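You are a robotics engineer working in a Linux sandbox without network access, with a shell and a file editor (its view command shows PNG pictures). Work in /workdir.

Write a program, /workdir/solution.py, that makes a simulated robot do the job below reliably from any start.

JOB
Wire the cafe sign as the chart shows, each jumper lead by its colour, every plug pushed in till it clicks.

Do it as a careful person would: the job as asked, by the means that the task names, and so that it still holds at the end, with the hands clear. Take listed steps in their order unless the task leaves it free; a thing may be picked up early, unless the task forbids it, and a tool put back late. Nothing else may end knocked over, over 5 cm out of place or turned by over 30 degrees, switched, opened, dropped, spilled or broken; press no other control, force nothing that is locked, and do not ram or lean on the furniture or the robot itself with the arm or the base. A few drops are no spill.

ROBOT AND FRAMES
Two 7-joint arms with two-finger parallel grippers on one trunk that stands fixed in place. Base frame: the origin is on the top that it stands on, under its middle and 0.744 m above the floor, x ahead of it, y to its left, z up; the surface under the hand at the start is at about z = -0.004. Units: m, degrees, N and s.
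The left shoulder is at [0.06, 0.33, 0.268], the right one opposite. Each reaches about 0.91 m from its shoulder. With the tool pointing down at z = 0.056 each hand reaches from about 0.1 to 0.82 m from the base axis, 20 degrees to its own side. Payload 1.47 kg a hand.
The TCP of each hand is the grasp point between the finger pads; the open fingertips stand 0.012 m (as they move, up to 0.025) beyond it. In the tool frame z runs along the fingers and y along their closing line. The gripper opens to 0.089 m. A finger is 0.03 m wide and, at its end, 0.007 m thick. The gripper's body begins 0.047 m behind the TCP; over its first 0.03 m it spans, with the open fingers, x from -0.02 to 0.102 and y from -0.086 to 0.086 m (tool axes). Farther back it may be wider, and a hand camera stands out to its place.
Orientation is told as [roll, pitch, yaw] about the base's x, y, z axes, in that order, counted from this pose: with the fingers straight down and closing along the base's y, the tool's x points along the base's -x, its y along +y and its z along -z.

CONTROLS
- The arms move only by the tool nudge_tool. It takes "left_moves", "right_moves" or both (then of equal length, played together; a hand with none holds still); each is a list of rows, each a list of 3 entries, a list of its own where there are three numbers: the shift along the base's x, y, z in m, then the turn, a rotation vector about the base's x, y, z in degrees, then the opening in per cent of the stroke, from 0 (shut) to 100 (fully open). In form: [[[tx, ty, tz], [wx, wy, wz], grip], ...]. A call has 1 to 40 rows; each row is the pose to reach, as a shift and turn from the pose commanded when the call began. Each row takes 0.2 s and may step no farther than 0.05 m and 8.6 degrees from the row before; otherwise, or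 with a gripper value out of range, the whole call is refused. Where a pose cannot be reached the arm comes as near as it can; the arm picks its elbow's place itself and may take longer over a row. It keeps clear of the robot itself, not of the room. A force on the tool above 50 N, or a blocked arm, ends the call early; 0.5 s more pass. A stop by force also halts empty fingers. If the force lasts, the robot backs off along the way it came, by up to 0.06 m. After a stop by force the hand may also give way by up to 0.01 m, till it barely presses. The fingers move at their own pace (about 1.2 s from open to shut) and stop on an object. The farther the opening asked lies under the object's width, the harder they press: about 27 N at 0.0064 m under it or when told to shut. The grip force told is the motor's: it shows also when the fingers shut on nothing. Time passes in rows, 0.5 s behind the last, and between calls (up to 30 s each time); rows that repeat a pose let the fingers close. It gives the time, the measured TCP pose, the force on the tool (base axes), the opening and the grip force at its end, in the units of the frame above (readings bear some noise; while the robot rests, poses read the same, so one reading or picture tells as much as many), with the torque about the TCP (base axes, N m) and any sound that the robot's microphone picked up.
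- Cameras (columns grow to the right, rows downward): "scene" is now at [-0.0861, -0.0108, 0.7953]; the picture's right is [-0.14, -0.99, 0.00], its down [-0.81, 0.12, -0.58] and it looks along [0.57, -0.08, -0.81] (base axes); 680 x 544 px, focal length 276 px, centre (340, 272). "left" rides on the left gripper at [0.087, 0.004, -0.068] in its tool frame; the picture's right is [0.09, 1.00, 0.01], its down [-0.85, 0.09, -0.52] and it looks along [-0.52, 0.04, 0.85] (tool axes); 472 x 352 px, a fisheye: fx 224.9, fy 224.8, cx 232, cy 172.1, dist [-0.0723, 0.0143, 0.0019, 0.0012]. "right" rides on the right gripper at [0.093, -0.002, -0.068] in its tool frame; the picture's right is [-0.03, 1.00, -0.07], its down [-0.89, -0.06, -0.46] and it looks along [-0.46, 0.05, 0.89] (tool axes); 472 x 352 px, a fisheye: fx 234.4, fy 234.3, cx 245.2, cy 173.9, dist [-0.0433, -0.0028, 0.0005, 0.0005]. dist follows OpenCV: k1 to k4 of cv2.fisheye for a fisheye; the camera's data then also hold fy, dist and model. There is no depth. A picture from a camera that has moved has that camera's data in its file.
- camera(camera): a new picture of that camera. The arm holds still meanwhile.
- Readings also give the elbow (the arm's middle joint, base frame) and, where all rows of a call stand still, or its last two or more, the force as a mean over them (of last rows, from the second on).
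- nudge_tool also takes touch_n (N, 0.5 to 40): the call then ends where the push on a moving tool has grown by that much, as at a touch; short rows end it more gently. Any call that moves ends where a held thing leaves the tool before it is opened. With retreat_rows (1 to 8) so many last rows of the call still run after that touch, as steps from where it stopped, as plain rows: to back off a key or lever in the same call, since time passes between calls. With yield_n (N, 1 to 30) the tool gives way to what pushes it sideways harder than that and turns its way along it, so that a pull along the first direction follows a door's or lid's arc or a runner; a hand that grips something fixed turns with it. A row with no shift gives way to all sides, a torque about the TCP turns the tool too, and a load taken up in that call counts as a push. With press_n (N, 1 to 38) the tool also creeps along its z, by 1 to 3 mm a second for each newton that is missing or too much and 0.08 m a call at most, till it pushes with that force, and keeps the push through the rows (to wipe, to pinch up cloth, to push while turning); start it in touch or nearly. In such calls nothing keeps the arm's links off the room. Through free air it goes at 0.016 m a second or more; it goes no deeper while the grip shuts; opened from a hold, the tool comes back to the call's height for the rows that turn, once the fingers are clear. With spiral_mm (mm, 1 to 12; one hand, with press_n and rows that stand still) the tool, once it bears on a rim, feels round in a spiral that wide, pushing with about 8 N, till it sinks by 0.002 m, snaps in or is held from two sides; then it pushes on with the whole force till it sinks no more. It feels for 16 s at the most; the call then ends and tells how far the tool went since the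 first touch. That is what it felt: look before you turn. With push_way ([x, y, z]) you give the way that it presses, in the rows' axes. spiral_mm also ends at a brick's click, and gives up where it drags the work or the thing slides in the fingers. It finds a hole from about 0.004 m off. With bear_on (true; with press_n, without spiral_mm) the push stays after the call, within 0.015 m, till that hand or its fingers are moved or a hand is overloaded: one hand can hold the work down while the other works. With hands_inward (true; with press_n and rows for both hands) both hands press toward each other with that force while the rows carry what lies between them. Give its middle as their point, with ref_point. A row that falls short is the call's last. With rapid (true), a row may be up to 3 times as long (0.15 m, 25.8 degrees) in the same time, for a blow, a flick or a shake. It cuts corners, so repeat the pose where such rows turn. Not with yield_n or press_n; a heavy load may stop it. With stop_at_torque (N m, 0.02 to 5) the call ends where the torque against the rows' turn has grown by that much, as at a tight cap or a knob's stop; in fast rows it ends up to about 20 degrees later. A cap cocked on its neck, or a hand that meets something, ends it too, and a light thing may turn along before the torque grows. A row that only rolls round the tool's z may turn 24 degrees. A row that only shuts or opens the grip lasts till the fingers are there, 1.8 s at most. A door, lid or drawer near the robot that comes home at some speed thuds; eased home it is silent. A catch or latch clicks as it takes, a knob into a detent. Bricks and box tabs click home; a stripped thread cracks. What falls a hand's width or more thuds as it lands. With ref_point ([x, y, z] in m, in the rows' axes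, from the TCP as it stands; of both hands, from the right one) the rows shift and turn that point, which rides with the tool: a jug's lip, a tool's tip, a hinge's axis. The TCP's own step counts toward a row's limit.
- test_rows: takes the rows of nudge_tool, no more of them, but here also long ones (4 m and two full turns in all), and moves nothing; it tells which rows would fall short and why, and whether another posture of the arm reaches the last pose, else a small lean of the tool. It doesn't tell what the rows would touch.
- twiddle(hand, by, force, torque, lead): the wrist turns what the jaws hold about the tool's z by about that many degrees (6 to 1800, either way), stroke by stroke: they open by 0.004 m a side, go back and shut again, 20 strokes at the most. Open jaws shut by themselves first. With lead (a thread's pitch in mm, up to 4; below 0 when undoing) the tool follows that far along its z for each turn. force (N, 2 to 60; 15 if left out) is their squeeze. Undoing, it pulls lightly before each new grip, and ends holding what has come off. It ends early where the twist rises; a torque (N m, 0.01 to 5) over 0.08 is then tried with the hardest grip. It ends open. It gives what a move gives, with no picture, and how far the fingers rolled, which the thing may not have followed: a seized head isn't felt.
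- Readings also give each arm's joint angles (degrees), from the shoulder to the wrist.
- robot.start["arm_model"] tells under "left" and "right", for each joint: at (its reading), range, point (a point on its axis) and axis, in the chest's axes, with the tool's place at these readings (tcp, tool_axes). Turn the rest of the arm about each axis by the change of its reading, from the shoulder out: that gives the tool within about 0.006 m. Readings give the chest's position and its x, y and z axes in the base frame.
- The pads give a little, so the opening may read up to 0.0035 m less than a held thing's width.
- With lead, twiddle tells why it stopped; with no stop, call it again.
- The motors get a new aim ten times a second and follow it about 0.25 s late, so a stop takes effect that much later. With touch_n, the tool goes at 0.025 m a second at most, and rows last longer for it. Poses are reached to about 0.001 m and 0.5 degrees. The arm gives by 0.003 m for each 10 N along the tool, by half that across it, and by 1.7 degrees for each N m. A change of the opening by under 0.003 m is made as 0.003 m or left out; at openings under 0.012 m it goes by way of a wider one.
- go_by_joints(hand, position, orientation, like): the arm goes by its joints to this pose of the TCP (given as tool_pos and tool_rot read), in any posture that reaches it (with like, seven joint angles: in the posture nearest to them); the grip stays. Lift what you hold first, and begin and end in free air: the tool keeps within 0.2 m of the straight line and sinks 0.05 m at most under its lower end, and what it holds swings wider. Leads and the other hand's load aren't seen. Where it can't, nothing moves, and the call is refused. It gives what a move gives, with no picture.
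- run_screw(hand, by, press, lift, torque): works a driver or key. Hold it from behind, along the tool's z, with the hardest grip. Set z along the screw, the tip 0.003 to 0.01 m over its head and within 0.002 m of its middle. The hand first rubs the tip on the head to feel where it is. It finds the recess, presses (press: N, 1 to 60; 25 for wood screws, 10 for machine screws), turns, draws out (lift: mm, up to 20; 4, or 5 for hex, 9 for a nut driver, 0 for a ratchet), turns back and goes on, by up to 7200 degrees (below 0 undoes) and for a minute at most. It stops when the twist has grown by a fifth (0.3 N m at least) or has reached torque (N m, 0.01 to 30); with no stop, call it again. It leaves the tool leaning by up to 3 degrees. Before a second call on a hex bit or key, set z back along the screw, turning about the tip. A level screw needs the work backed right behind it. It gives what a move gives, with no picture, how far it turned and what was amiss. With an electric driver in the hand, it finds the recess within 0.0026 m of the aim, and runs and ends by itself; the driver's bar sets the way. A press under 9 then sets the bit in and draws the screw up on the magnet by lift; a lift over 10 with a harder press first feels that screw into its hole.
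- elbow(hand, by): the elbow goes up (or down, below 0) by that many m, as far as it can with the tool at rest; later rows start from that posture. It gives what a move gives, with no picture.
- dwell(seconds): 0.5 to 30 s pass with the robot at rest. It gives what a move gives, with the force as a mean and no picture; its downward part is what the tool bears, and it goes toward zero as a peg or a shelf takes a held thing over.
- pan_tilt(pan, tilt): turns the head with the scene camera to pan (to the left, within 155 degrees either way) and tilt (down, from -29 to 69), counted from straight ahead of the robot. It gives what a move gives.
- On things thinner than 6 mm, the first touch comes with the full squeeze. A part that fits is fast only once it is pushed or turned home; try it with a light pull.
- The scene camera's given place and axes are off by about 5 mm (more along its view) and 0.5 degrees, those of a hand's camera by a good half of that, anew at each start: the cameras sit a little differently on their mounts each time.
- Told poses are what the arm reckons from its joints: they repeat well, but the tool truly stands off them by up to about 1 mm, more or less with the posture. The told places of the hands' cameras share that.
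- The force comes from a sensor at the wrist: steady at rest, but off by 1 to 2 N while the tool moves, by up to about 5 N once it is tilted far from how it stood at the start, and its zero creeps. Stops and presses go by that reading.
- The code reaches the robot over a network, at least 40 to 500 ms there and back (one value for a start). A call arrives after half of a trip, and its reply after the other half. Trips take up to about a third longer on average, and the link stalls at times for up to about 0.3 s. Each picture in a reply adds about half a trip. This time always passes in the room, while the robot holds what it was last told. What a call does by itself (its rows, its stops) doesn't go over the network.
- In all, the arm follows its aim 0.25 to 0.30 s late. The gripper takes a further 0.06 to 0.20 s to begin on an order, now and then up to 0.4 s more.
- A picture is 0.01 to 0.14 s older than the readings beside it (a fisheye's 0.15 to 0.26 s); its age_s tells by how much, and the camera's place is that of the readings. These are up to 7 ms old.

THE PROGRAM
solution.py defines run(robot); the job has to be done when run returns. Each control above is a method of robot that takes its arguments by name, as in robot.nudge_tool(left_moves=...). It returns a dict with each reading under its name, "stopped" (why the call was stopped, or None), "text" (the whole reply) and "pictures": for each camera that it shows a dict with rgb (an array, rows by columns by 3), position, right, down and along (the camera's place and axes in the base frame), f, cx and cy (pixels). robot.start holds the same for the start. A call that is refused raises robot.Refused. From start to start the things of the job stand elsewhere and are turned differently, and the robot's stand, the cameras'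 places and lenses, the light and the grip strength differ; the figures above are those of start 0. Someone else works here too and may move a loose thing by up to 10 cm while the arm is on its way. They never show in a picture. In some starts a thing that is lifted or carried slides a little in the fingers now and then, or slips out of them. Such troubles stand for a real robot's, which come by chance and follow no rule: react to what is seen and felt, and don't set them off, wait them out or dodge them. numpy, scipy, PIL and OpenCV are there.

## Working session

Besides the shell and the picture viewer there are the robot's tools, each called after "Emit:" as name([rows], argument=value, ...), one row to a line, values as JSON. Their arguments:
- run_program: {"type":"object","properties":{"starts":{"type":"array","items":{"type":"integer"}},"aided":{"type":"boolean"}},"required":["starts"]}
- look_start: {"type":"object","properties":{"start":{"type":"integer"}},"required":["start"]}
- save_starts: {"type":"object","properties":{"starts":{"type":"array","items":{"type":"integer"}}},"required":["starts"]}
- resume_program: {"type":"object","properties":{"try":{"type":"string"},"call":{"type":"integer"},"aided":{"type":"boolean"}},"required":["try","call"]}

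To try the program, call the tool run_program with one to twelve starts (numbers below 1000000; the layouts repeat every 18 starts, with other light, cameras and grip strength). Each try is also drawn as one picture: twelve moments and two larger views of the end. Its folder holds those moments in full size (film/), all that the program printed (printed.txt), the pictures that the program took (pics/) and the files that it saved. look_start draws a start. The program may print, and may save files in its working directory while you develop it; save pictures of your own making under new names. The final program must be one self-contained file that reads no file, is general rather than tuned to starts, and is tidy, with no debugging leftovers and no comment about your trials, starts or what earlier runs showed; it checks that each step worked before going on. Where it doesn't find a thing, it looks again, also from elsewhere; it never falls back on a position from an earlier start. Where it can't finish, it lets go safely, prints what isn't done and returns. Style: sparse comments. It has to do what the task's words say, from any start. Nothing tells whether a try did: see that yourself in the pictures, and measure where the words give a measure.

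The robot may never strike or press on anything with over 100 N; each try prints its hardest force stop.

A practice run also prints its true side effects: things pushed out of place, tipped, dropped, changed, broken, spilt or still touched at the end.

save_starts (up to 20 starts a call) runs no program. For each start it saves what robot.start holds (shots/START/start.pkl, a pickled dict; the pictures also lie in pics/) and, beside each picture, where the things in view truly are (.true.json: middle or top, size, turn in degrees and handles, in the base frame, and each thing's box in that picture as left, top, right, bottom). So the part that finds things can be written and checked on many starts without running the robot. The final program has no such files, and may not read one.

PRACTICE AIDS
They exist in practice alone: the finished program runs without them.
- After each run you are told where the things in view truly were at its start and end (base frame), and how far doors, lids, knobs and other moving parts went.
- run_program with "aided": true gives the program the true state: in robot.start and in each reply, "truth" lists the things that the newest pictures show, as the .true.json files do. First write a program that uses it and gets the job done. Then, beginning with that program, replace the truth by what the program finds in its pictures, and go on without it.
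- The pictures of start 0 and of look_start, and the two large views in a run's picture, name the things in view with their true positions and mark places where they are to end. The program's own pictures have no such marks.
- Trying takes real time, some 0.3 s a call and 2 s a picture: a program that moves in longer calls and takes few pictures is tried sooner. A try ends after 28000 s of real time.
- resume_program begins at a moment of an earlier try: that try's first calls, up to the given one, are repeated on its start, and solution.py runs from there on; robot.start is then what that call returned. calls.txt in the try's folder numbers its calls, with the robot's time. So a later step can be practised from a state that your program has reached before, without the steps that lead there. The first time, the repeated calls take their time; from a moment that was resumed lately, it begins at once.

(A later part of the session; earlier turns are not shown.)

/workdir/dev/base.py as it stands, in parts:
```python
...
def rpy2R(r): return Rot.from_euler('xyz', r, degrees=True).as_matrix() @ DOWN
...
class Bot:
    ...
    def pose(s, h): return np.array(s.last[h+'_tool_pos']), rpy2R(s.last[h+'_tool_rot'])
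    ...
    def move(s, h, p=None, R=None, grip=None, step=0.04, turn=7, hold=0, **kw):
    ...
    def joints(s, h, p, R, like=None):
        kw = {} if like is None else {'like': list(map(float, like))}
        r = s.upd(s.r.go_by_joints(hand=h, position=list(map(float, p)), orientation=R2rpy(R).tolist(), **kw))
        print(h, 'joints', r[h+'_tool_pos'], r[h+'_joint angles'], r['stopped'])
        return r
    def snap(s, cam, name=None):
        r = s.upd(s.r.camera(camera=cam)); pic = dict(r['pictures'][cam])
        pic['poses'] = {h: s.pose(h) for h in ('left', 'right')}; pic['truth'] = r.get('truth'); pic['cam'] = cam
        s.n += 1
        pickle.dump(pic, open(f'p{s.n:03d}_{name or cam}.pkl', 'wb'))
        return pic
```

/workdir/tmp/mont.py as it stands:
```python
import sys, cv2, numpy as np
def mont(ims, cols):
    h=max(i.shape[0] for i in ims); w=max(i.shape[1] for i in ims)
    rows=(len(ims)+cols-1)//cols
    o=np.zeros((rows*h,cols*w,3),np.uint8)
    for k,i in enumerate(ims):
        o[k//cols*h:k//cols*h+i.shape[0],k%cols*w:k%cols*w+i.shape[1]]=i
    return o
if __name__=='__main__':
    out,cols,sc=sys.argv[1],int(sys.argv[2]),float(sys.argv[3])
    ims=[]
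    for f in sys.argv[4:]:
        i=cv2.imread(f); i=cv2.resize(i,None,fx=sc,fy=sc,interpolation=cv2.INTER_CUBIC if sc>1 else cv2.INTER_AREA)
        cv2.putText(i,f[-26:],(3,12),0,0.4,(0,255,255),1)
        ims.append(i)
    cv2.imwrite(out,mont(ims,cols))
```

View /workdir/tmp/a.png

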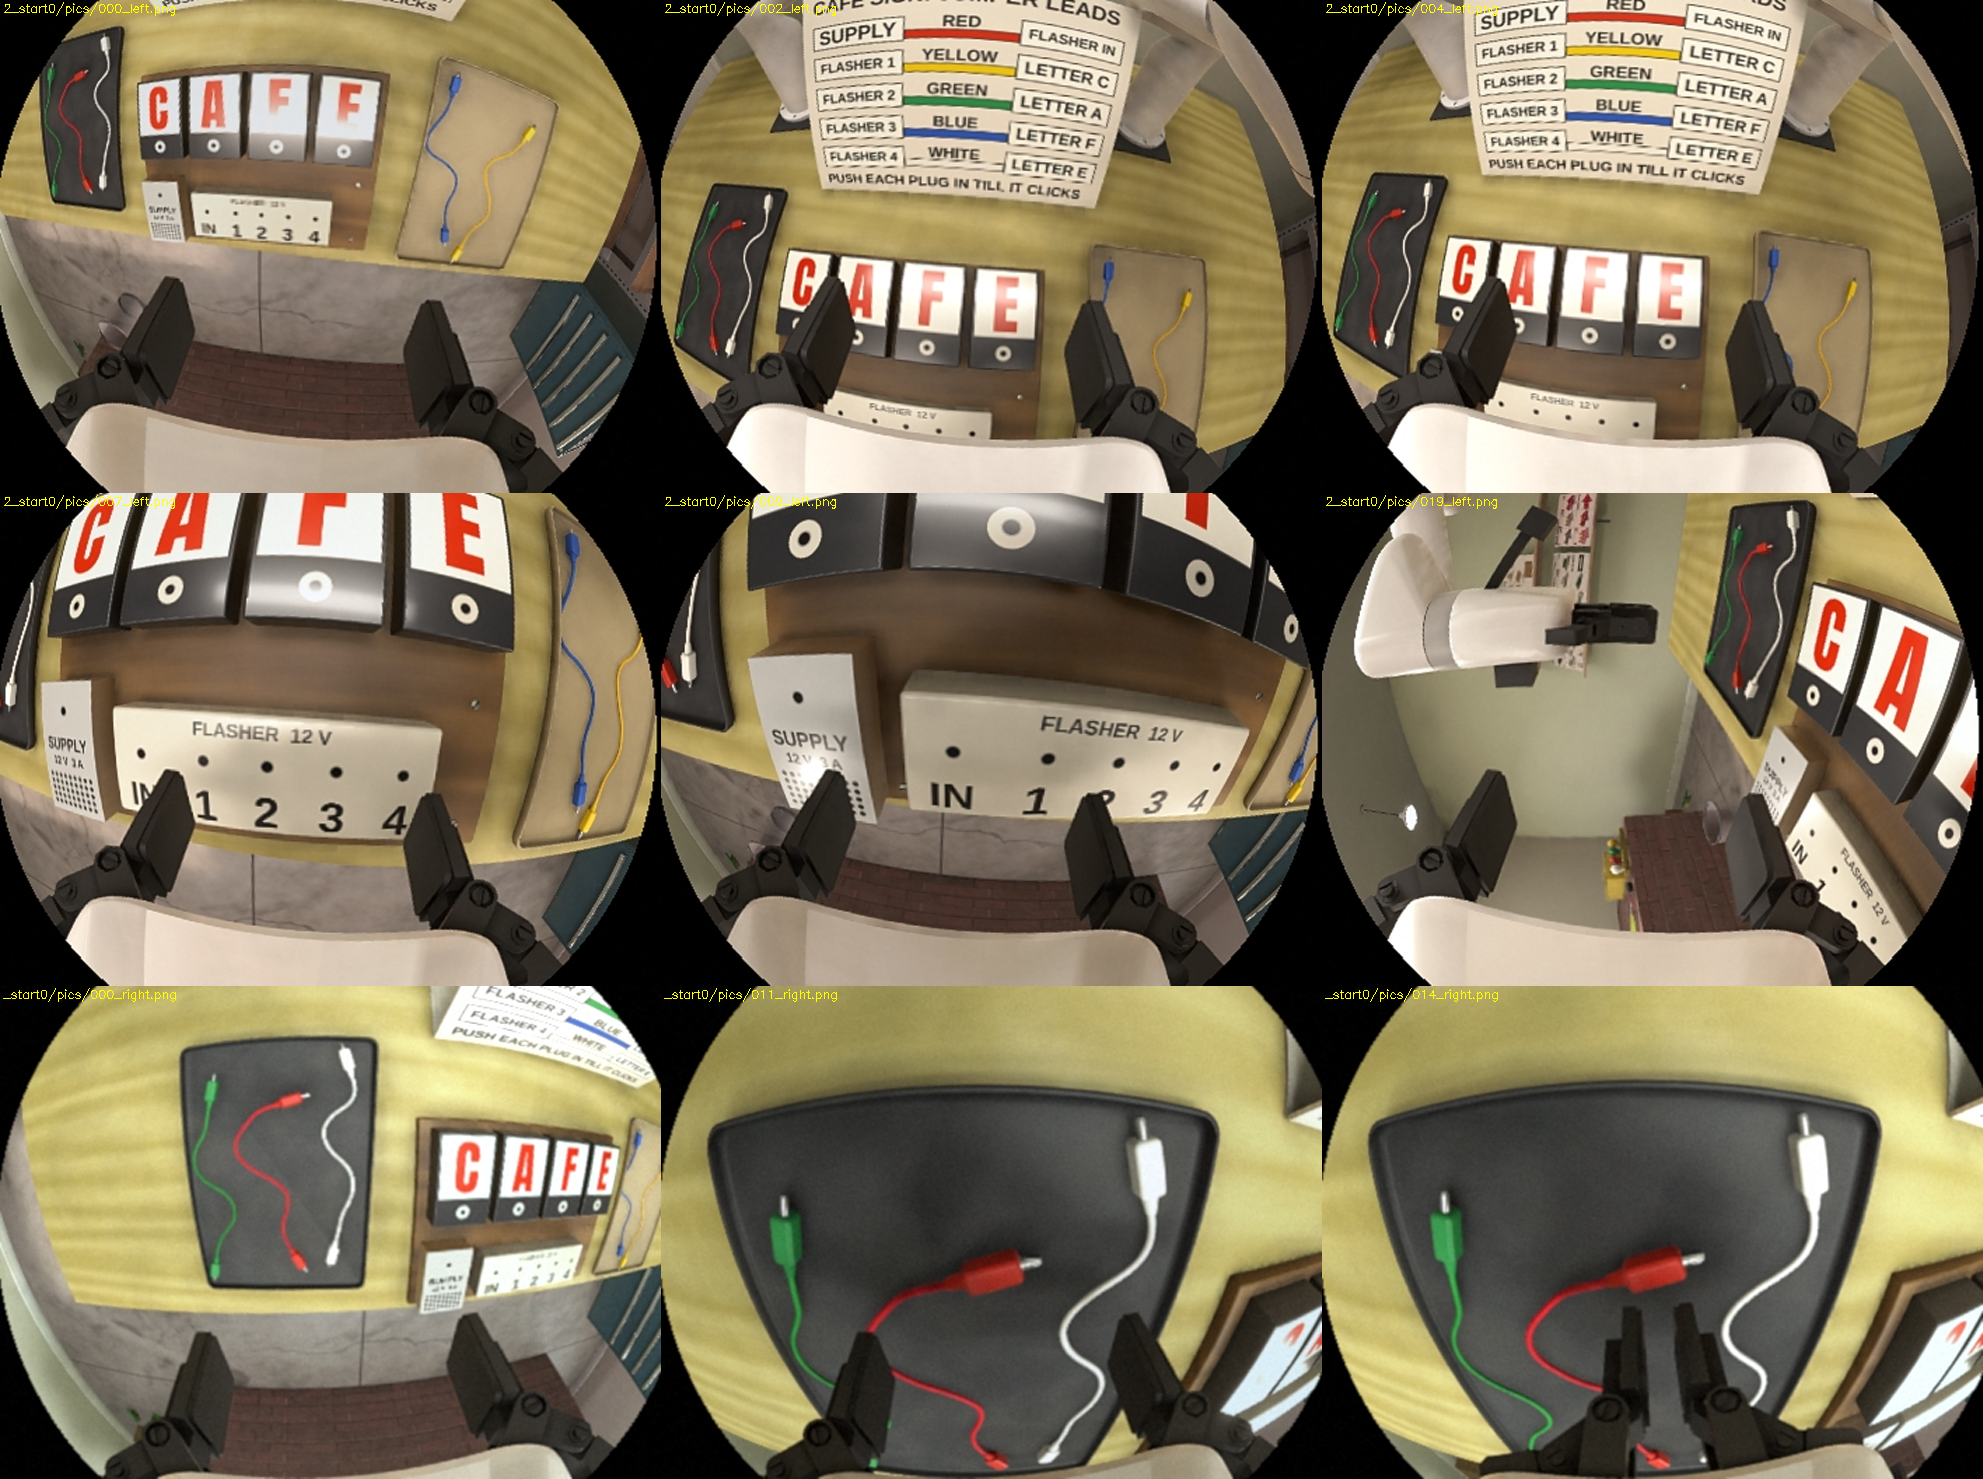

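View /workdir/runs/002_start0/film.png

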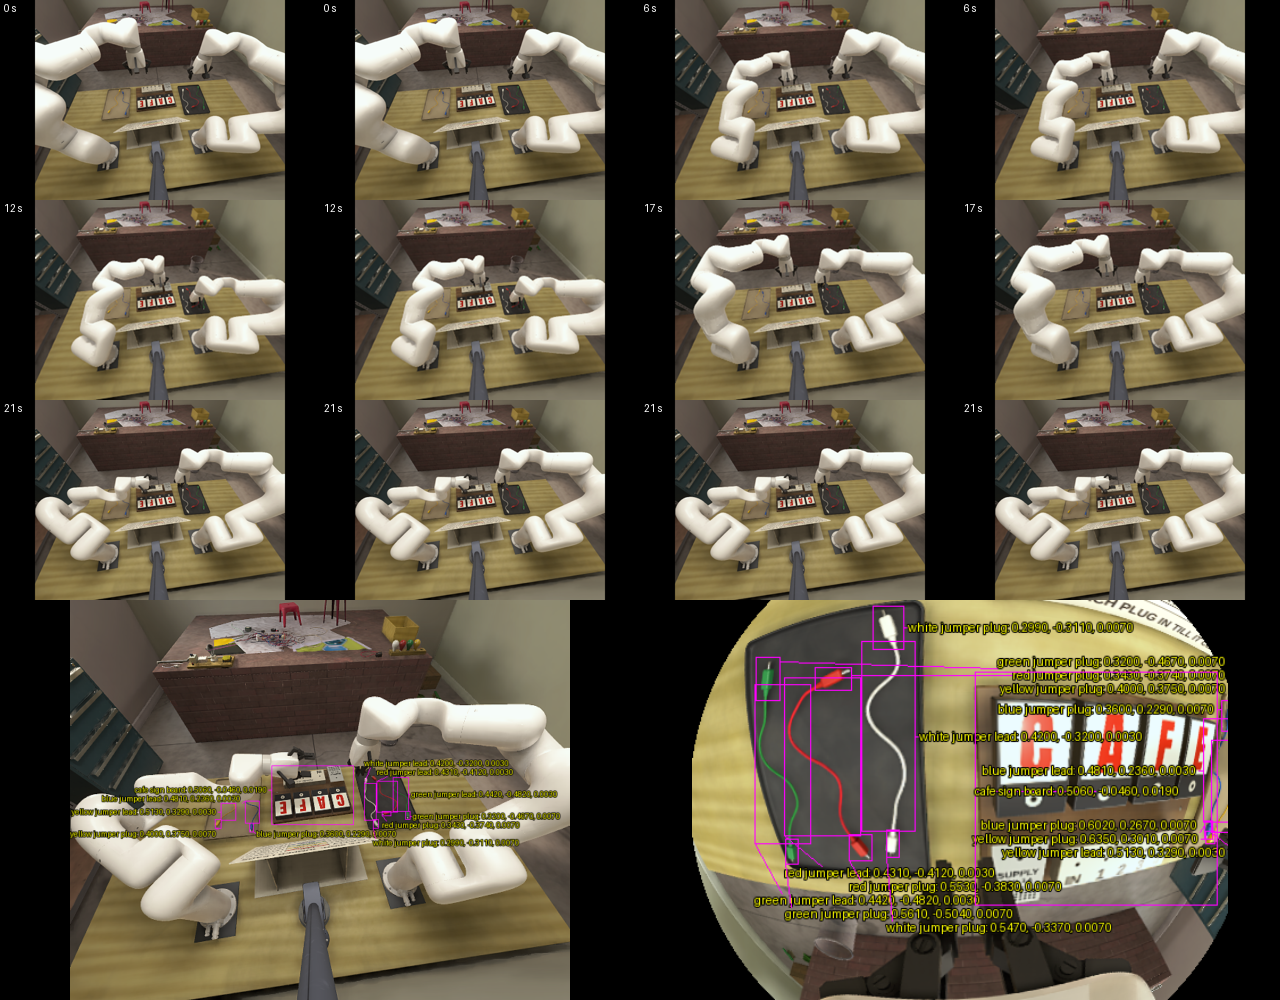

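```bash
cd /workdir && python3 - <<'E'
import pickle,glob,cv2,numpy as np
for f in sorted(glob.glob('runs/002_start0/p*.pkl')):
    p=pickle.load(open(f,'rb'))
    print(f,[t for t in p['truth'] if 'jumper' not in t['name']] if isinstance(p['truth'],list) else p['truth'])
a=cv2.imread('runs/002_start0/film/00_0s.png');b=cv2.imread('runs/002_start0/film/02_6s.png');c=cv2.imread('runs/002_start0/film/06_17s.png')
print(a.shape)
g=cv2.imread('runs/002_start0/pics/019_left.png')[0:160,20:260]
p=cv2.imread('runs/002_start0/pics/014_right.png')[80:340,150:400]
cv2.imwrite('tmp/a.png',np.hstack([a,b,c]))
cv2.imwrite('tmp/b.png',np.hstack([cv2.resize(g,(1170,780),interpolation=cv2.INTER_CUBIC),cv2.resize(p,None,fx=3,fy=3,interpolation=cv2.INTER_CUBIC)]))
E
```

```text
runs/002_start0/p001_chart.pkl [{'name': 'cafe sign board', 'centre': [0.506, -0.046, 0.019], 'size': [0.363, 0.277, 0.046], 'yaw': 91.0, 'tilt': 0, 'foot_top_z': [-0.004, 0.042]}]
runs/002_start0/p002_board.pkl [{'name': 'cafe sign board', 'centre': [0.506, -0.046, 0.019], 'size': [0.363, 0.277, 0.046], 'yaw': 91.0, 'tilt': 0, 'foot_top_z': [-0.004, 0.042]}]
runs/002_start0/p003_board.pkl [{'name': 'cafe sign board', 'centre': [0.506, -0.046, 0.019], 'size': [0.363, 0.277, 0.046], 'yaw': 91.0, 'tilt': 0, 'foot_top_z': [-0.004, 0.042]}]
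runs/002_start0/p004_board.pkl [{'name': 'cafe sign board', 'centre': [0.506, -0.046, 0.019], 'size': [0.363, 0.277, 0.046], 'yaw': 91.0, 'tilt': 0, 'foot_top_z': [-0.004, 0.042]}]
runs/002_start0/p005_plug.pkl [{'name': 'black parts tray', 'centre': [0.434, -0.399, 0.003], 'size': [0.23, 0.335, 0.014], 'yaw': 87.0, 'tilt': 0, 'foot_top_z': [-0.004, 0.01]}]
runs/002_start0/p006_plug.pkl [{'name': 'black parts tray', 'centre': [0.434, -0.399, 0.003], 'size': [0.23, 0.335, 0.014], 'yaw': 87.0, 'tilt': 0, 'foot_top_z': [-0.004, 0.01]}, {'name': 'cafe sign board', 'centre': [0.506, -0.046, 0.019], 'size': [0.363, 0.277, 0.046], 'yaw': 91.0, 'tilt': 0, 'foot_top_z': [-0.004, 0.042]}]
runs/002_start0/p007_grip.pkl [{'name': 'cafe sign board', 'centre': [0.506, -0.046, 0.019], 'size': [0.363, 0.277, 0.046], 'yaw': 91.0, 'tilt': 0, 'foot_top_z': [-0.004, 0.042]}, {'name': 'black parts tray', 'centre': [0.434, -0.399, 0.003], 'size': [0.23, 0.335, 0.014], 'yaw': 87.0, 'tilt': 0, 'foot_top_z': [-0.004, 0.01]}]
runs/002_start0/p008_scene.pkl [{'name': 'cafe sign board', 'centre': [0.506, -0.046, 0.019], 'size': [0.363, 0.277, 0.046], 'yaw': 91.0, 'tilt': 0, 'foot_top_z': [-0.004, 0.042]}, {'name': 'black parts tray', 'centre': [0.434, -0.399, 0.003], 'size': [0.23, 0.335, 0.014], 'yaw': 87.0, 'tilt': 0, 'foot_top_z': [-0.004, 0.01]}, {'name': 'wiring chart', 'centre': [0.172, -0.003, 0.129], 'size': [0.42, 0.193, 0.265], 'yaw': 90.0, 'tilt': 0, 'foot_top_z': [-0.004, 0.262]}]
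(400, 640, 3)
```

View /workdir/tmp/a.png

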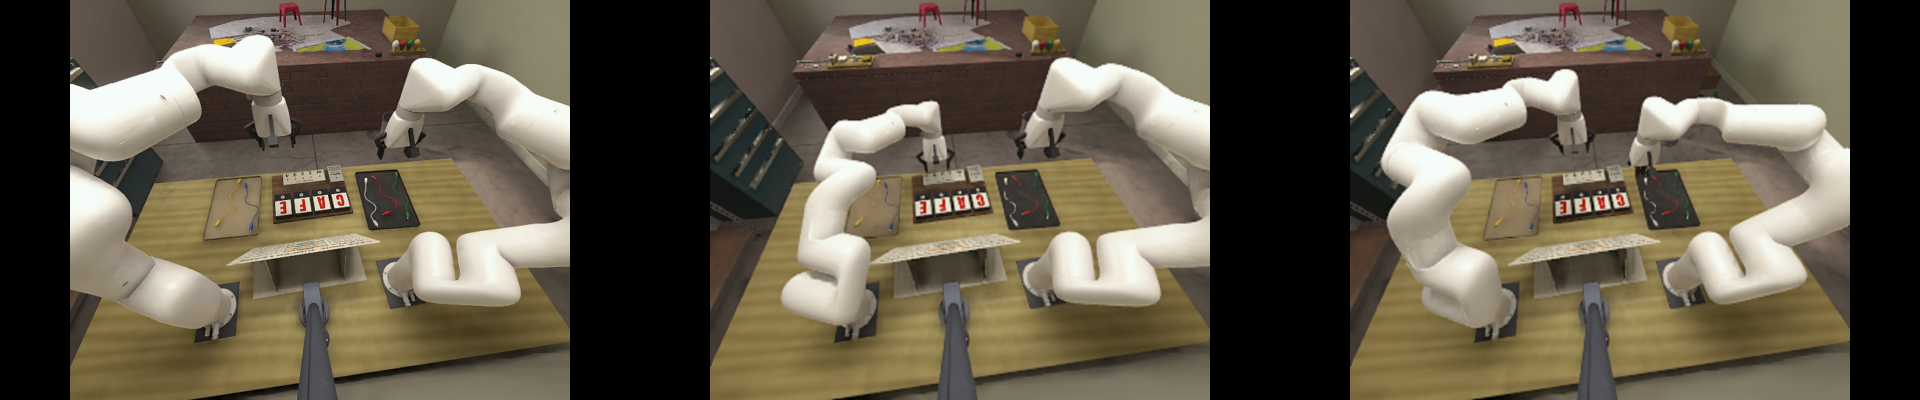

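View /workdir/tmp/b.png

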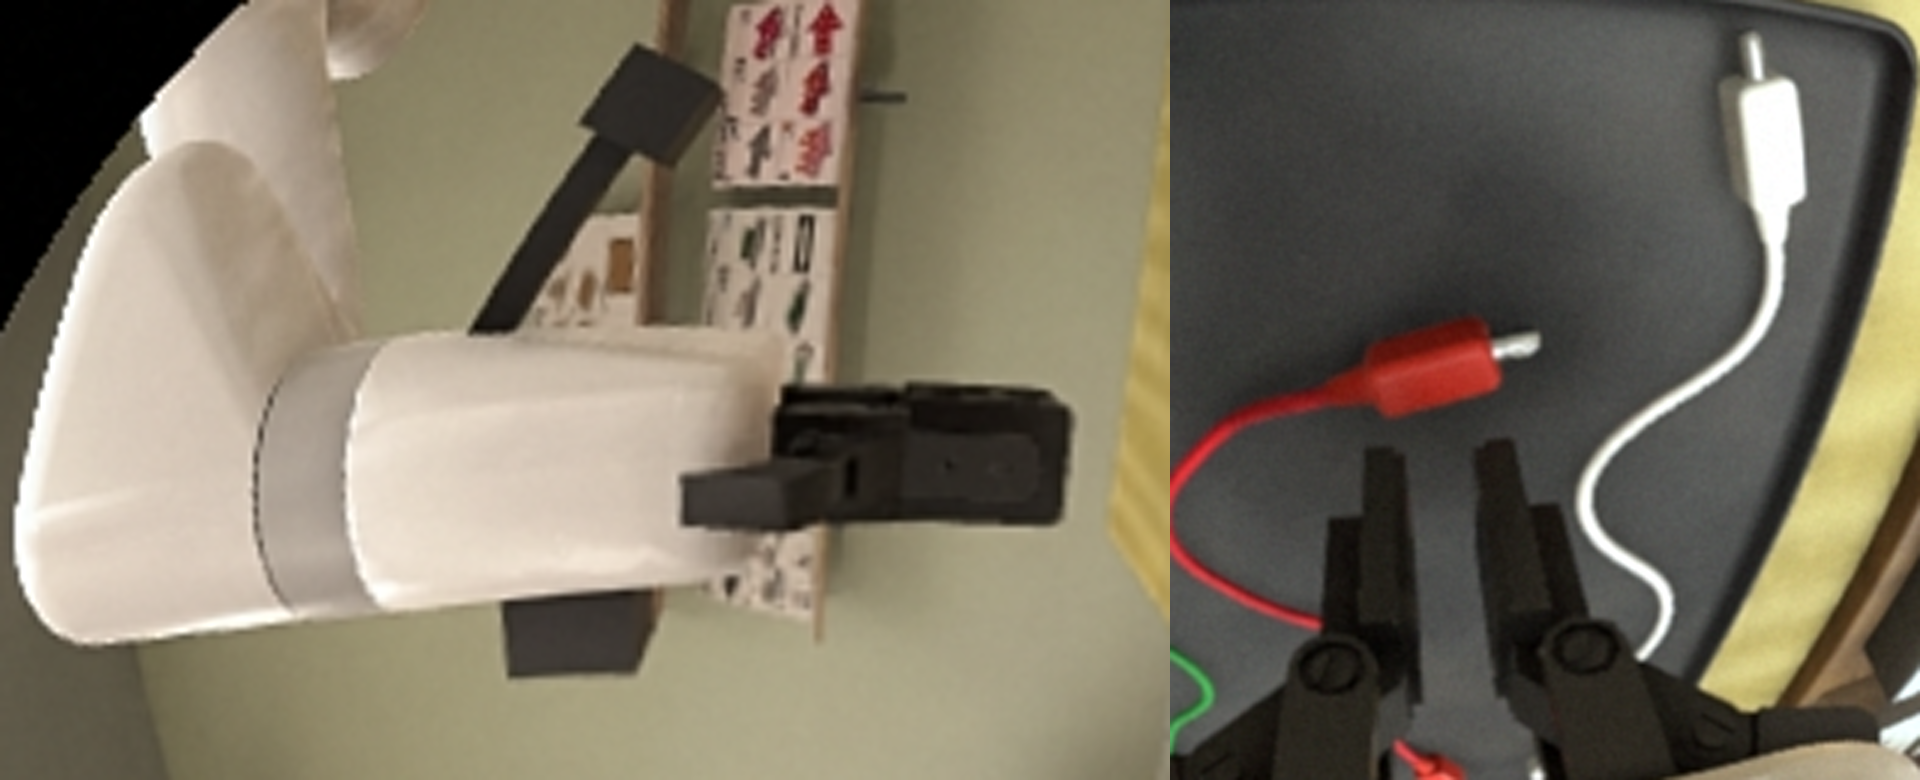

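```bash
cd /workdir && cat > dev/cam.py <<'E'
import numpy as np, cv2, pickle
def axes(p): return np.array([p['right'],p['down'],p['along']],float)
def project(p,P):
    c=(np.asarray(P,float)-p['position'])@axes(p).T
    if p.get('dist') is None:
        return np.stack([p['cx']+p['f']*c[...,0]/c[...,2],p['cy']+p['f']*c[...,1]/c[...,2]],-1)
    r=np.hypot(c[...,0],c[...,1])+1e-12; t=np.arctan2(r,c[...,2]); k=p['dist']; t2=t*t
    d=t*(1+t2*(k[0]+t2*(k[1]+t2*(k[2]+t2*k[3]))))/r
    return np.stack([p['cx']+p['f']*d*c[...,0],p['cy']+p['fy']*d*c[...,1]],-1)
def ray(p,uv):
    uv=np.asarray(uv,float); x=(uv[...,0]-p['cx'])/p['f']; y=(uv[...,1]-p['cy'])/p.get('fy',p['f'])
    if p.get('dist') is None:
        c=np.stack([x,y,np.ones_like(x)],-1); c/=np.linalg.norm(c,axis=-1,keepdims=True); return c@axes(p)
    d=np.hypot(x,y)+1e-12; t=d.copy(); k=p['dist']
    for _ in range(20):
        t2=t*t; t=d/(1+t2*(k[0]+t2*(k[1]+t2*(k[2]+t2*k[3]))))
    return np.stack([np.sin(t)*x/d,np.sin(t)*y/d,np.cos(t)],-1)@axes(p)
def tri(obs):
    A=np.zeros((3,3));b=np.zeros(3)
    for p,uv in obs:
        d=ray(p,uv);M=np.eye(3)-np.outer(d,d);A+=M;b+=M@p['position']
    return np.linalg.solve(A,b)
def rect(p,o,u,v,ur,vr,res):
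    U,V=np.meshgrid(np.arange(ur[0],ur[1],res),np.arange(vr[0],vr[1],res))
    uv=project(p,np.array(o)+U[...,None]*np.array(u)+V[...,None]*np.array(v)).astype(np.float32)
    return cv2.remap(np.ascontiguousarray(p['rgb'][...,::-1]),uv[...,0],uv[...,1],cv2.INTER_CUBIC)
def grid(im,ur,vr,res,st):
    o=im.copy()
    for u in np.arange(np.ceil(ur[0]/st)*st,ur[1],st):
        x=int(round((u-ur[0])/res));cv2.line(o,(x,0),(x,im.shape[0]),(255,255,0),1)
    for v in np.arange(np.ceil(vr[0]/st)*st,vr[1],st):
        y=int(round((v-vr[0])/res));cv2.line(o,(0,y),(im.shape[1],y),(255,255,0),1)
    o=cv2.addWeighted(o,0.3,im,0.7,0)
    for u in np.arange(np.ceil(ur[0]/st)*st,ur[1],st): cv2.putText(o,'%d'%round(u*1000),(int((u-ur[0])/res)-8,12),0,0.35,(0,255,255),1)
    for v in np.arange(np.ceil(vr[0]/st)*st,vr[1],st): cv2.putText(o,'%d'%round(v*1000),(2,int((v-vr[0])/res)+4),0,0.35,(0,255,255),1)
    return o
def load(f): return pickle.load(open(f,'rb'))
E
python3 - <<'E'
import sys; sys.path.insert(0,'dev')
from cam import *
p=load('runs/002_start0/p007_grip.pkl'); o,R=p['poses']['right']
a=grid(rect(p,o,R[:,2],R[:,0],(-0.3,0.05),(-0.08,0.12),0.00025),(-0.3,0.05),(-0.08,0.12),0.00025,0.01)
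p=load('runs/002_start0/p006_plug.pkl')
d=np.array([np.cos(np.radians(103)),np.sin(np.radians(103)),0]); e=np.cross(d,[0,0,1])
b=grid(rect(p,[0.343,-0.374,0.007],e,d,(-0.02,0.02),(-0.04,0.04),0.0001),(-0.02,0.02),(-0.04,0.04),0.0001,0.005)
cv2.imwrite('tmp/a.png',np.hstack([a[:800],b[:800]]))
p3=load('runs/002_start0/p003_board.pkl');p4=load('runs/002_start0/p004_board.pkl')
def u3(x,y): return (x/1.4,(y-493)/1.4)
def u4(x,y): return ((x-661)/1.4,(y-493)/1.4)
for n,a,b in [('C',(76,606),(804,539)),('A',(170,589),(1011,527)),('F',(315,586),(1200,578)),('E',(465,608),(1290,628)),('S',(63,711),(797,697)),('IN',(141,753),(953,752)),('1',(203,761),(1048,758)),('2',(267,767),(1119,763)),('3',(336,772),(1175,765)),('4',(403,776),(1216,767))]:
    print(n,tri([(p3,u3(*a)),(p4,u4(*b))]).round(4))
E
```

```text
C [ 0.4754 -0.1837  0.0291]
A [ 0.475  -0.091   0.0329]
F [ 0.475  -0.0025  0.0352]
E [0.4742 0.0853 0.035 ]
S [ 0.5558 -0.1914  0.0317]
IN [ 0.5787 -0.1068  0.0345]
1 [ 0.5784 -0.0606  0.0345]
2 [ 0.5778 -0.0212  0.0356]
3 [0.577  0.0177 0.0362]
4 [0.5772 0.0567 0.0357]
```

View /workdir/tmp/a.png

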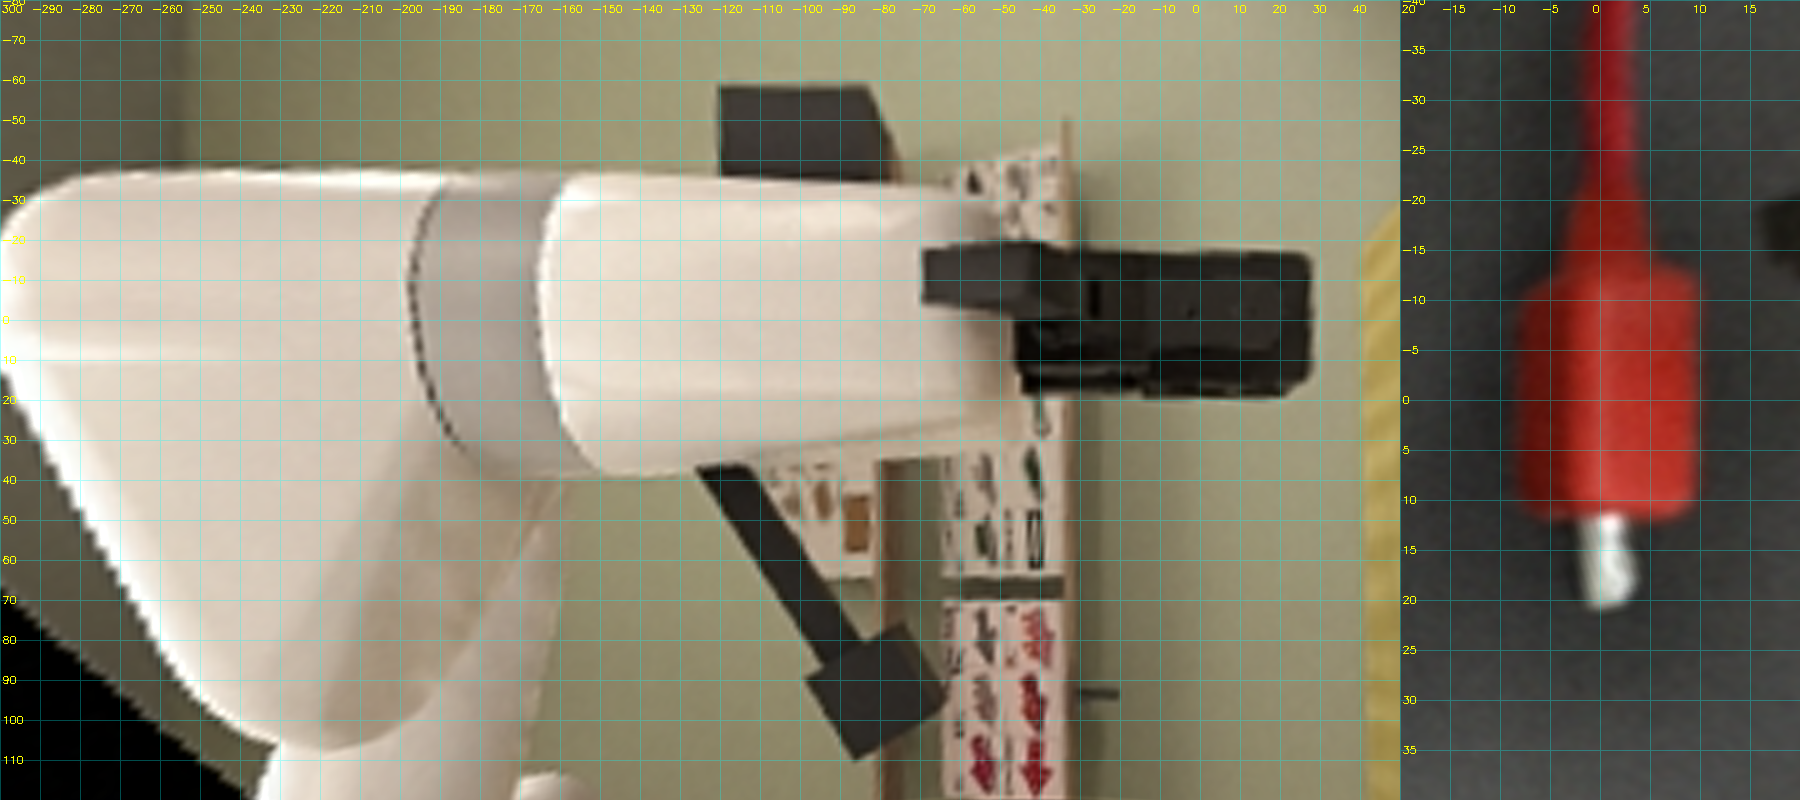

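```bash
cd /workdir && cat > dev/e2.py <<'E'
def tilted(az, th):
    a = np.array([np.cos(np.radians(az)), np.sin(np.radians(az)), 0]); t = np.radians(th); up = np.array([0, 0, 1.0])
    z = a*np.sin(t) - up*np.cos(t); x = a*np.cos(t) + up*np.sin(t)
    return np.column_stack([x, np.cross(z, x), z])
def show(r):
    for k, v in r.items():
        if k not in ('text', 'pictures', 'truth') and not k.startswith(('left_', 'right_', 'chest', 'head')): print('    |', k, ':', v)
def plugs(pic, col):
    for t in pic['truth']:
        if col in t['name']: print('      ', {k: v for k, v in t.items() if k not in ('box', 'size')})
def run(robot):
    b = Bot(robot); h = 'right'
    th = 52; az = 24
    R = tilted(az, th); a = np.array([np.cos(np.radians(az)), np.sin(np.radians(az)), 0])
    corner = np.array([-0.015, 0, 0.0245])
    c = np.array([0.553, -0.383, 0.001]) - 0.010*a
    p = c - R@corner
    b.move('left', [0.55, 0.0, 0.25], rpy2R([-30, 0, 0]))
    b.move(h, grip=30)
    show(b.joints(h, p+[0, 0, 0.12], R))
    b.snap('scene')
    b.move(h, p+[0, 0, 0.025], R); b.snap(h)
    b.move(h, p+[0, 0, 0.006], R)
    show(b.move(h, p+[0, 0, -0.005], R, step=0.001, touch_n=3))
    b.move(h, b.pose(h)[0]+[0, 0, 0.0015], R); b.snap(h)
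    show(b.move(h, grip=0)); plugs(b.snap(h), 'red')
    b.move(h, p+[0, 0, 0.06], R); plugs(b.snap(h), 'red'); b.snap('left')
    b.move(h, p+[0, 0.05, 0.14], tilted(az, th-90)); plugs(b.snap(h), 'red'); b.snap('left'); b.snap('scene')
    b.move(h, [0.55, -0.25, 0.14], tilted(az-90, th-90)); plugs(b.snap(h), 'red'); b.snap('left'); b.snap('scene')
    b.move(h, [0.55, -0.25, 0.36], tilted(az-90, th-90)); plugs(b.snap(h), 'red'); 
    b.move('left', [0.6, 0.0, 0.2], rpy2R([-70, 0, 0])); plugs(b.snap('left'), 'red'); b.snap('scene')
E
cat dev/base.py dev/e2.py > solution.py
```

```text
(no output)
```

Emit:
run_program(starts=[0], aided=true)

```text
start 0: the program ran to its end; ended at 27 s after 28 calls; force stops 0; side effects: jumper red a is still touched; picture: runs/003_start0/film.png
truly, at the start (base frame, m): red jumper lead middle [0.431, -0.412, 0.003]; red jumper plug middle [0.553, -0.383, 0.007], turned 114.0 degrees; red jumper plug middle [0.343, -0.374, 0.007], turned 13.0 degrees; yellow jumper lead middle [0.513, 0.329, 0.003]; yellow jumper plug middle [0.635, 0.301, 0.007], turned 74.0 degrees; yellow jumper plug middle [0.4, 0.375, 0.007], turned 62.0 degrees; green jumper lead middle [0.442, -0.482, 0.003]; green jumper plug middle [0.561, -0.504, 0.007], turned 71.0 degrees; green jumper plug middle [0.32, -0.467, 0.007], turned 74.0 degrees; blue jumper lead middle [0.481, 0.236, 0.003]; blue jumper plug middle [0.602, 0.267, 0.007], turned 104.0 degrees; blue jumper plug middle [0.36, 0.229, 0.007], turned 83.0 degrees; white jumper lead middle [0.42, -0.32, 0.003]; white jumper plug middle [0.547, -0.337, 0.007], turned 74.0 degrees; white jumper plug middle [0.299, -0.311, 0.007], turned 105.0 degrees; black parts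 tray middle [0.434, -0.399, 0.003], turned 87.0 degrees
truly, at the end (base frame, m): red jumper lead middle [0.527, -0.196, 0.289]; red jumper plug middle [0.54, -0.229, 0.34], turned 24.0 degrees; red jumper plug middle [0.526, -0.183, 0.158], turned -2.0 degrees; yellow jumper lead middle [0.513, 0.329, 0.003]; yellow jumper plug middle [0.635, 0.301, 0.007], turned 74.0 degrees; yellow jumper plug middle [0.4, 0.375, 0.007], turned 62.0 degrees; green jumper lead middle [0.442, -0.482, 0.003]; green jumper plug middle [0.561, -0.504, 0.007], turned 71.0 degrees; green jumper plug middle [0.32, -0.467, 0.007], turned 74.0 degrees; blue jumper lead middle [0.481, 0.236, 0.003]; blue jumper plug middle [0.36, 0.229, 0.007], turned 83.0 degrees; white jumper lead middle [0.421, -0.316, 0.003]; white jumper plug middle [0.547, -0.337, 0.007], turned 72.0 degrees; white jumper plug middle [0.299, -0.31, 0.007], turned 108.0 degrees; cafe sign board middle [0.506, -0.046, 0.019], turned 91.0 degrees; beige parts tray middle [0.492, 0.309, 0.003], turned 88.0 degrees
 23.0, 'tilt': 90, 'foot_top_z': [0.0, 0.014]}
right to [ 0.5347 -0.3412  0.1679] err [ 0.0005 -0.0005  0.0001] 0.41 F [-1.8, 0.4, -0.1] T [-0.04, -0.22, 0.11] op 0.0124 26.9 None [155.8, -42.4, -136.6, 78.3, -31.5, 108.6, -2.7] []
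       {'name': 'red jumper lead', 'centre': [0.442, -0.359, 0.129], 'corners': [[0.515, -0.351, 0.167], [0.515, -0.351, 0.167], [0.382, -0.364, 0.037], [0.388, -0.369, 0.053]], 'top_z': 0.189}
       {'name': 'red jumper plug', 'centre': [0.515, -0.351, 0.148], 'yaw': 114.0, 'tilt': 0, 'foot_top_z': [0.127, 0.169]}
       {'name': 'red jumper plug', 'centre': [0.376, -0.358, 0.02], 'yaw': 73.0, 'tilt': 25, 'foot_top_z': [-0.003, 0.043]}
right to [ 0.55 -0.25  0.14] err [-0.0006 -0.0008 -0.0002] 0.27 F [-0.5, -0.2, -0.4] T [0.02, -0.06, -0.05] op 0.0124 26.7 None [141.5, -29.2, -140.9, 104.9, 17.5, 69.4, 56.7] []
       {'name': 'red jumper lead', 'centre': [0.49, -0.225, 0.1], 'corners': [[0.54, -0.23, 0.139], [0.523, -0.191, 0.121], [0.441, -0.269, 0.038], [0.439, -0.281, 0.026]], 'top_z': 0.159}
       {'name': 'red jumper plug', 'centre': [0.54, -0.23, 0.12], 'yaw': 24.0, 'tilt': 1, 'foot_top_z': [0.099, 0.141]}
       {'name': 'red jumper plug', 'centre': [0.437, -0.296, 0.015], 'yaw': 27.0, 'tilt': 54, 'foot_top_z': [-0.005, 0.034]}
right to [ 0.55 -0.25  0.36] err [-0.0005  0.0001  0.0004] 0.1 F [-0.9, -0.1, 0.1] T [-0.03, -0.13, -0.08] op 0.0124 26.9 None [140.2, -20.5, -137.7, 80.2, 21.7, 98.9, 69.1] []
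       {'name': 'red jumper lead', 'centre': [0.534, -0.203, 0.288], 'corners': [[0.547, -0.197, 0.333], [0.543, -0.196, 0.315], [0.518, -0.199, 0.251], [0.54, -0.229, 0.36]], 'top_z': 0.378}
       {'name': 'red jumper plug', 'centre': [0.54, -0.229, 0.34], 'yaw': 24.0, 'tilt': 0, 'foot_top_z': [0.319, 0.362]}
       {'name': 'red jumper plug', 'centre': [0.547, -0.206, 0.159], 'yaw': 4.0, 'tilt': 24, 'foot_top_z': [0.136, 0.182]}
left to [0.6 0.  0.2] err [-0.0001  0.0006  0.0002] 0.2 F [-2.0, 1.8, 0.3] T [-0.11, -0.15, 0.3] op 0.0888 0.1 None [-44.7, 71.3, 79.5, 109.4, 0.9, 28.0, -175.3] []
       {'name': 'red jumper lead', 'centre': [0.527, -0.195, 0.29], 'corners': [[0.54, -0.229, 0.359], [0.52, -0.181, 0.182], [0.508, -0.187, 0.249], [0.54, -0.229, 0.359]], 'top_z': 0.378}
       {'name': 'red jumper plug', 'centre': [0.54, -0.229, 0.34], 'yaw': 24.0, 'tilt': 0, 'foot_top_z': [0.319, 0.361]}
       {'name': 'red jumper plug', 'centre': [0.525, -0.182, 0.159], 'yaw': -3.0, 'tilt': 13, 'foot_top_z': [0.136, 0.181]}
```

```bash
cd /workdir; head -32 runs/003_start0/printed.txt | cut -c1-260; python3 tmp/mont.py tmp/a.png 4 1 $(ls runs/003_start0/pics/*.png | grep -v scene | grep -v /000_)
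```

```text
left to [0.55 0.   0.25] err [ 0.0008 -0.0006  0.0002] 0.22 F [-1.3, 0.5, -0.5] T [-0.12, -0.18, 0.09] op 0.0888 0.0 None [18.0, 13.5, 8.4, 103.0, 31.0, 54.0, -170.6] []
right to [ 0.4107 -0.341   0.3096] err [ 0.      0.     -0.0001] 0.0 F [0.0, -0.1, -0.1] T [0.02, 0.0, 0.0] op 0.0273 0.0 None [68.7, -46.3, -48.9, 125.4, -33.1, 89.2, -149.2] []
right joints [0.5345, -0.3911, 0.1482] [74.0, -43.6, -88.8, 155.1, 18.4, -12.7, -73.1] None
    | stopped : None
    | t : 6.2
right to [ 0.5347 -0.3912  0.0529] err [ 0.0001  0.0004 -0.0002] 0.1 F [1.5, 0.3, 0.6] T [-0.06, 0.21, 0.05] op 0.0273 0.2 None [90.1, -57.7, -112.0, 152.6, 6.9, -25.8, -78.7] []
right to [ 0.5347 -0.3912  0.0339] err [ 0.0002 -0.0007 -0.0005] 0.1 F [1.3, 0.0, 0.5] T [-0.02, 0.16, 0.07] op 0.0273 0.1 None [92.0, -60.9, -115.4, 151.4, 5.3, -27.5, -80.5] []
right to [ 0.5347 -0.3912  0.0229] err [-0.0004 -0.0005  0.0047] 0.14 F [1.5, -0.3, 1.3] T [-0.04, 0.21, 0.09] op 0.0273 0.5 stopped in row 10 (right hand): the force on the tool changed by as much as was asked; the commanded pose now lies on the row's line, a
    | stopped : stopped in row 10 (right hand): the force on the tool changed by as much as was asked; the commanded pose now lies on the row's line, as far along as the tool got
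    | t : 11.2
    | right joints allow a turn about the tool's z of : [330.0, -170.0]
    | stopped in row 10 (right hand) : the force on the tool changed by as much as was asked; the commanded pose now lies on the row's line, as far along as the tool got
right to [ 0.5343 -0.3917  0.0291] err [ 0.0002  0.0004 -0.0005] 0.43 F [1.9, 0.0, 0.4] T [-0.04, 0.24, 0.1] op 0.0273 0.0 None [92.6, -62.2, -116.3, 151.4, 4.7, -29.1, -80.9] []
right to [ 0.5345 -0.3913  0.0286] err [0.0003 0.0001 0.0003] 0.0 F [1.7, 0.2, 0.7] T [-0.06, 0.23, 0.06] op 0.0124 26.8 None [92.7, -62.1, -116.3, 151.3, 4.7, -29.0, -80.9] []
    | stopped : None
    | t : 13.6
    | right joints allow a turn about the tool's z of : [330.0, -170.0]
       {'name': 'red jumper lead', 'centre': [0.432, -0.412, 0.003], 'corners': [[0.535, -0.391, 0.006], [0.535, -0.391, 0.006], [0.347, -0.393, 0.007], [0.37, -0.432, 0.003]], 'top_z': 0.007}
       {'name': 'red jumper plug', 'centre': [0.553, -0.383, 0.007], 'yaw': 114.0, 'tilt': 90, 'foot_top_z': [0.0, 0.013]}
       {'name': 'red jumper plug', 'centre': [0.343, -0.374, 0.007], 'yaw': 14.0, 'tilt': 89, 'foot_top_z': [0.0, 0.013]}
right to [ 0.5347 -0.3912  0.0879] err [-0.0002  0.0005  0.0003] 0.22 F [1.8, 0.3, 0.5] T [-0.05, 0.24, 0.06] op 0.0124 26.5 None [85.3, -51.2, -105.0, 154.4, 8.8, -21.4, -74.3] []
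       {'name': 'red jumper lead', 'centre': [0.436, -0.409, 0.028], 'corners': [[0.535, -0.39, 0.066], [0.535, -0.39, 0.066], [0.349, -0.391, 0.007], [0.362, -0.413, 0.004]], 'top_z': 0.066}
       {'name': 'red jumper plug', 'centre': [0.552, -0.382, 0.066], 'yaw': 115.0, 'tilt': 90, 'foot_top_z': [0.059, 0.072]}
       {'name': 'red jumper plug', 'centre': [0.342, -0.373, 0.007], 'yaw': 23.0, 'tilt': 90, 'foot_top_z': [0.0, 0.014]}
right to [ 0.5347 -0.3412  0.1679] err [ 0.0005 -0.0005  0.0001] 0.41 F [-1.8, 0.4, -0.1] T [-0.04, -0.22, 0.11] op 0.0124 26.9 None [155.8, -42.4, -136.6, 78.3, -31.5, 108.6, -2.7] []
       {'name': 'red jumper lead', 'centre': [0.442, -0.359, 0.129], 'corners': [[0.515, -0.351, 0.167], [0.515, -0.351, 0.167], [0.382, -0.364, 0.037], [0.388, -0.369, 0.053]], 'top_z': 0.189}
       {'name': 'red jumper plug', 'centre': [0.515, -0.351, 0.148], 'yaw': 114.0, 'tilt': 0, 'foot_top_z': [0.127, 0.169]}
       {'name': 'red jumper plug', 'centre': [0.376, -0.358, 0.02], 'yaw': 73.0, 'tilt': 25, 'foot_top_z': [-0.003, 0.043]}
right to [ 0.55 -0.25  0.14] err [-0.0006 -0.0008 -0.0002] 0.27 F [-0.5, -0.2, -0.4] T [0.02, -0.06, -0.05] op 0.0124 26.7 None [141.5, -29.2, -140.9, 104.9, 17.5, 69.4, 56.7] []
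       {'name': 'red jumper lead', 'centre': [0.49, -0.225, 0.1], 'corners': [[0.54, -0.23, 0.139], [0.523, -0.191, 0.121], [0.441, -0.269, 0.038], [0.439, -0.281, 0.026]], 'top_z': 0.159}
       {'name': 'red jumper plug', 'centre': [0.54, -0.23, 0.12], 'yaw': 24.0, 'tilt': 1, 'foot_top_z': [0.099, 0.141]}
       {'name': 'red jumper plug', 'centre': [0.437, -0.296, 0.015], 'yaw': 27.0, 'tilt': 54, 'foot_top_z': [-0.005, 0.034]}
```

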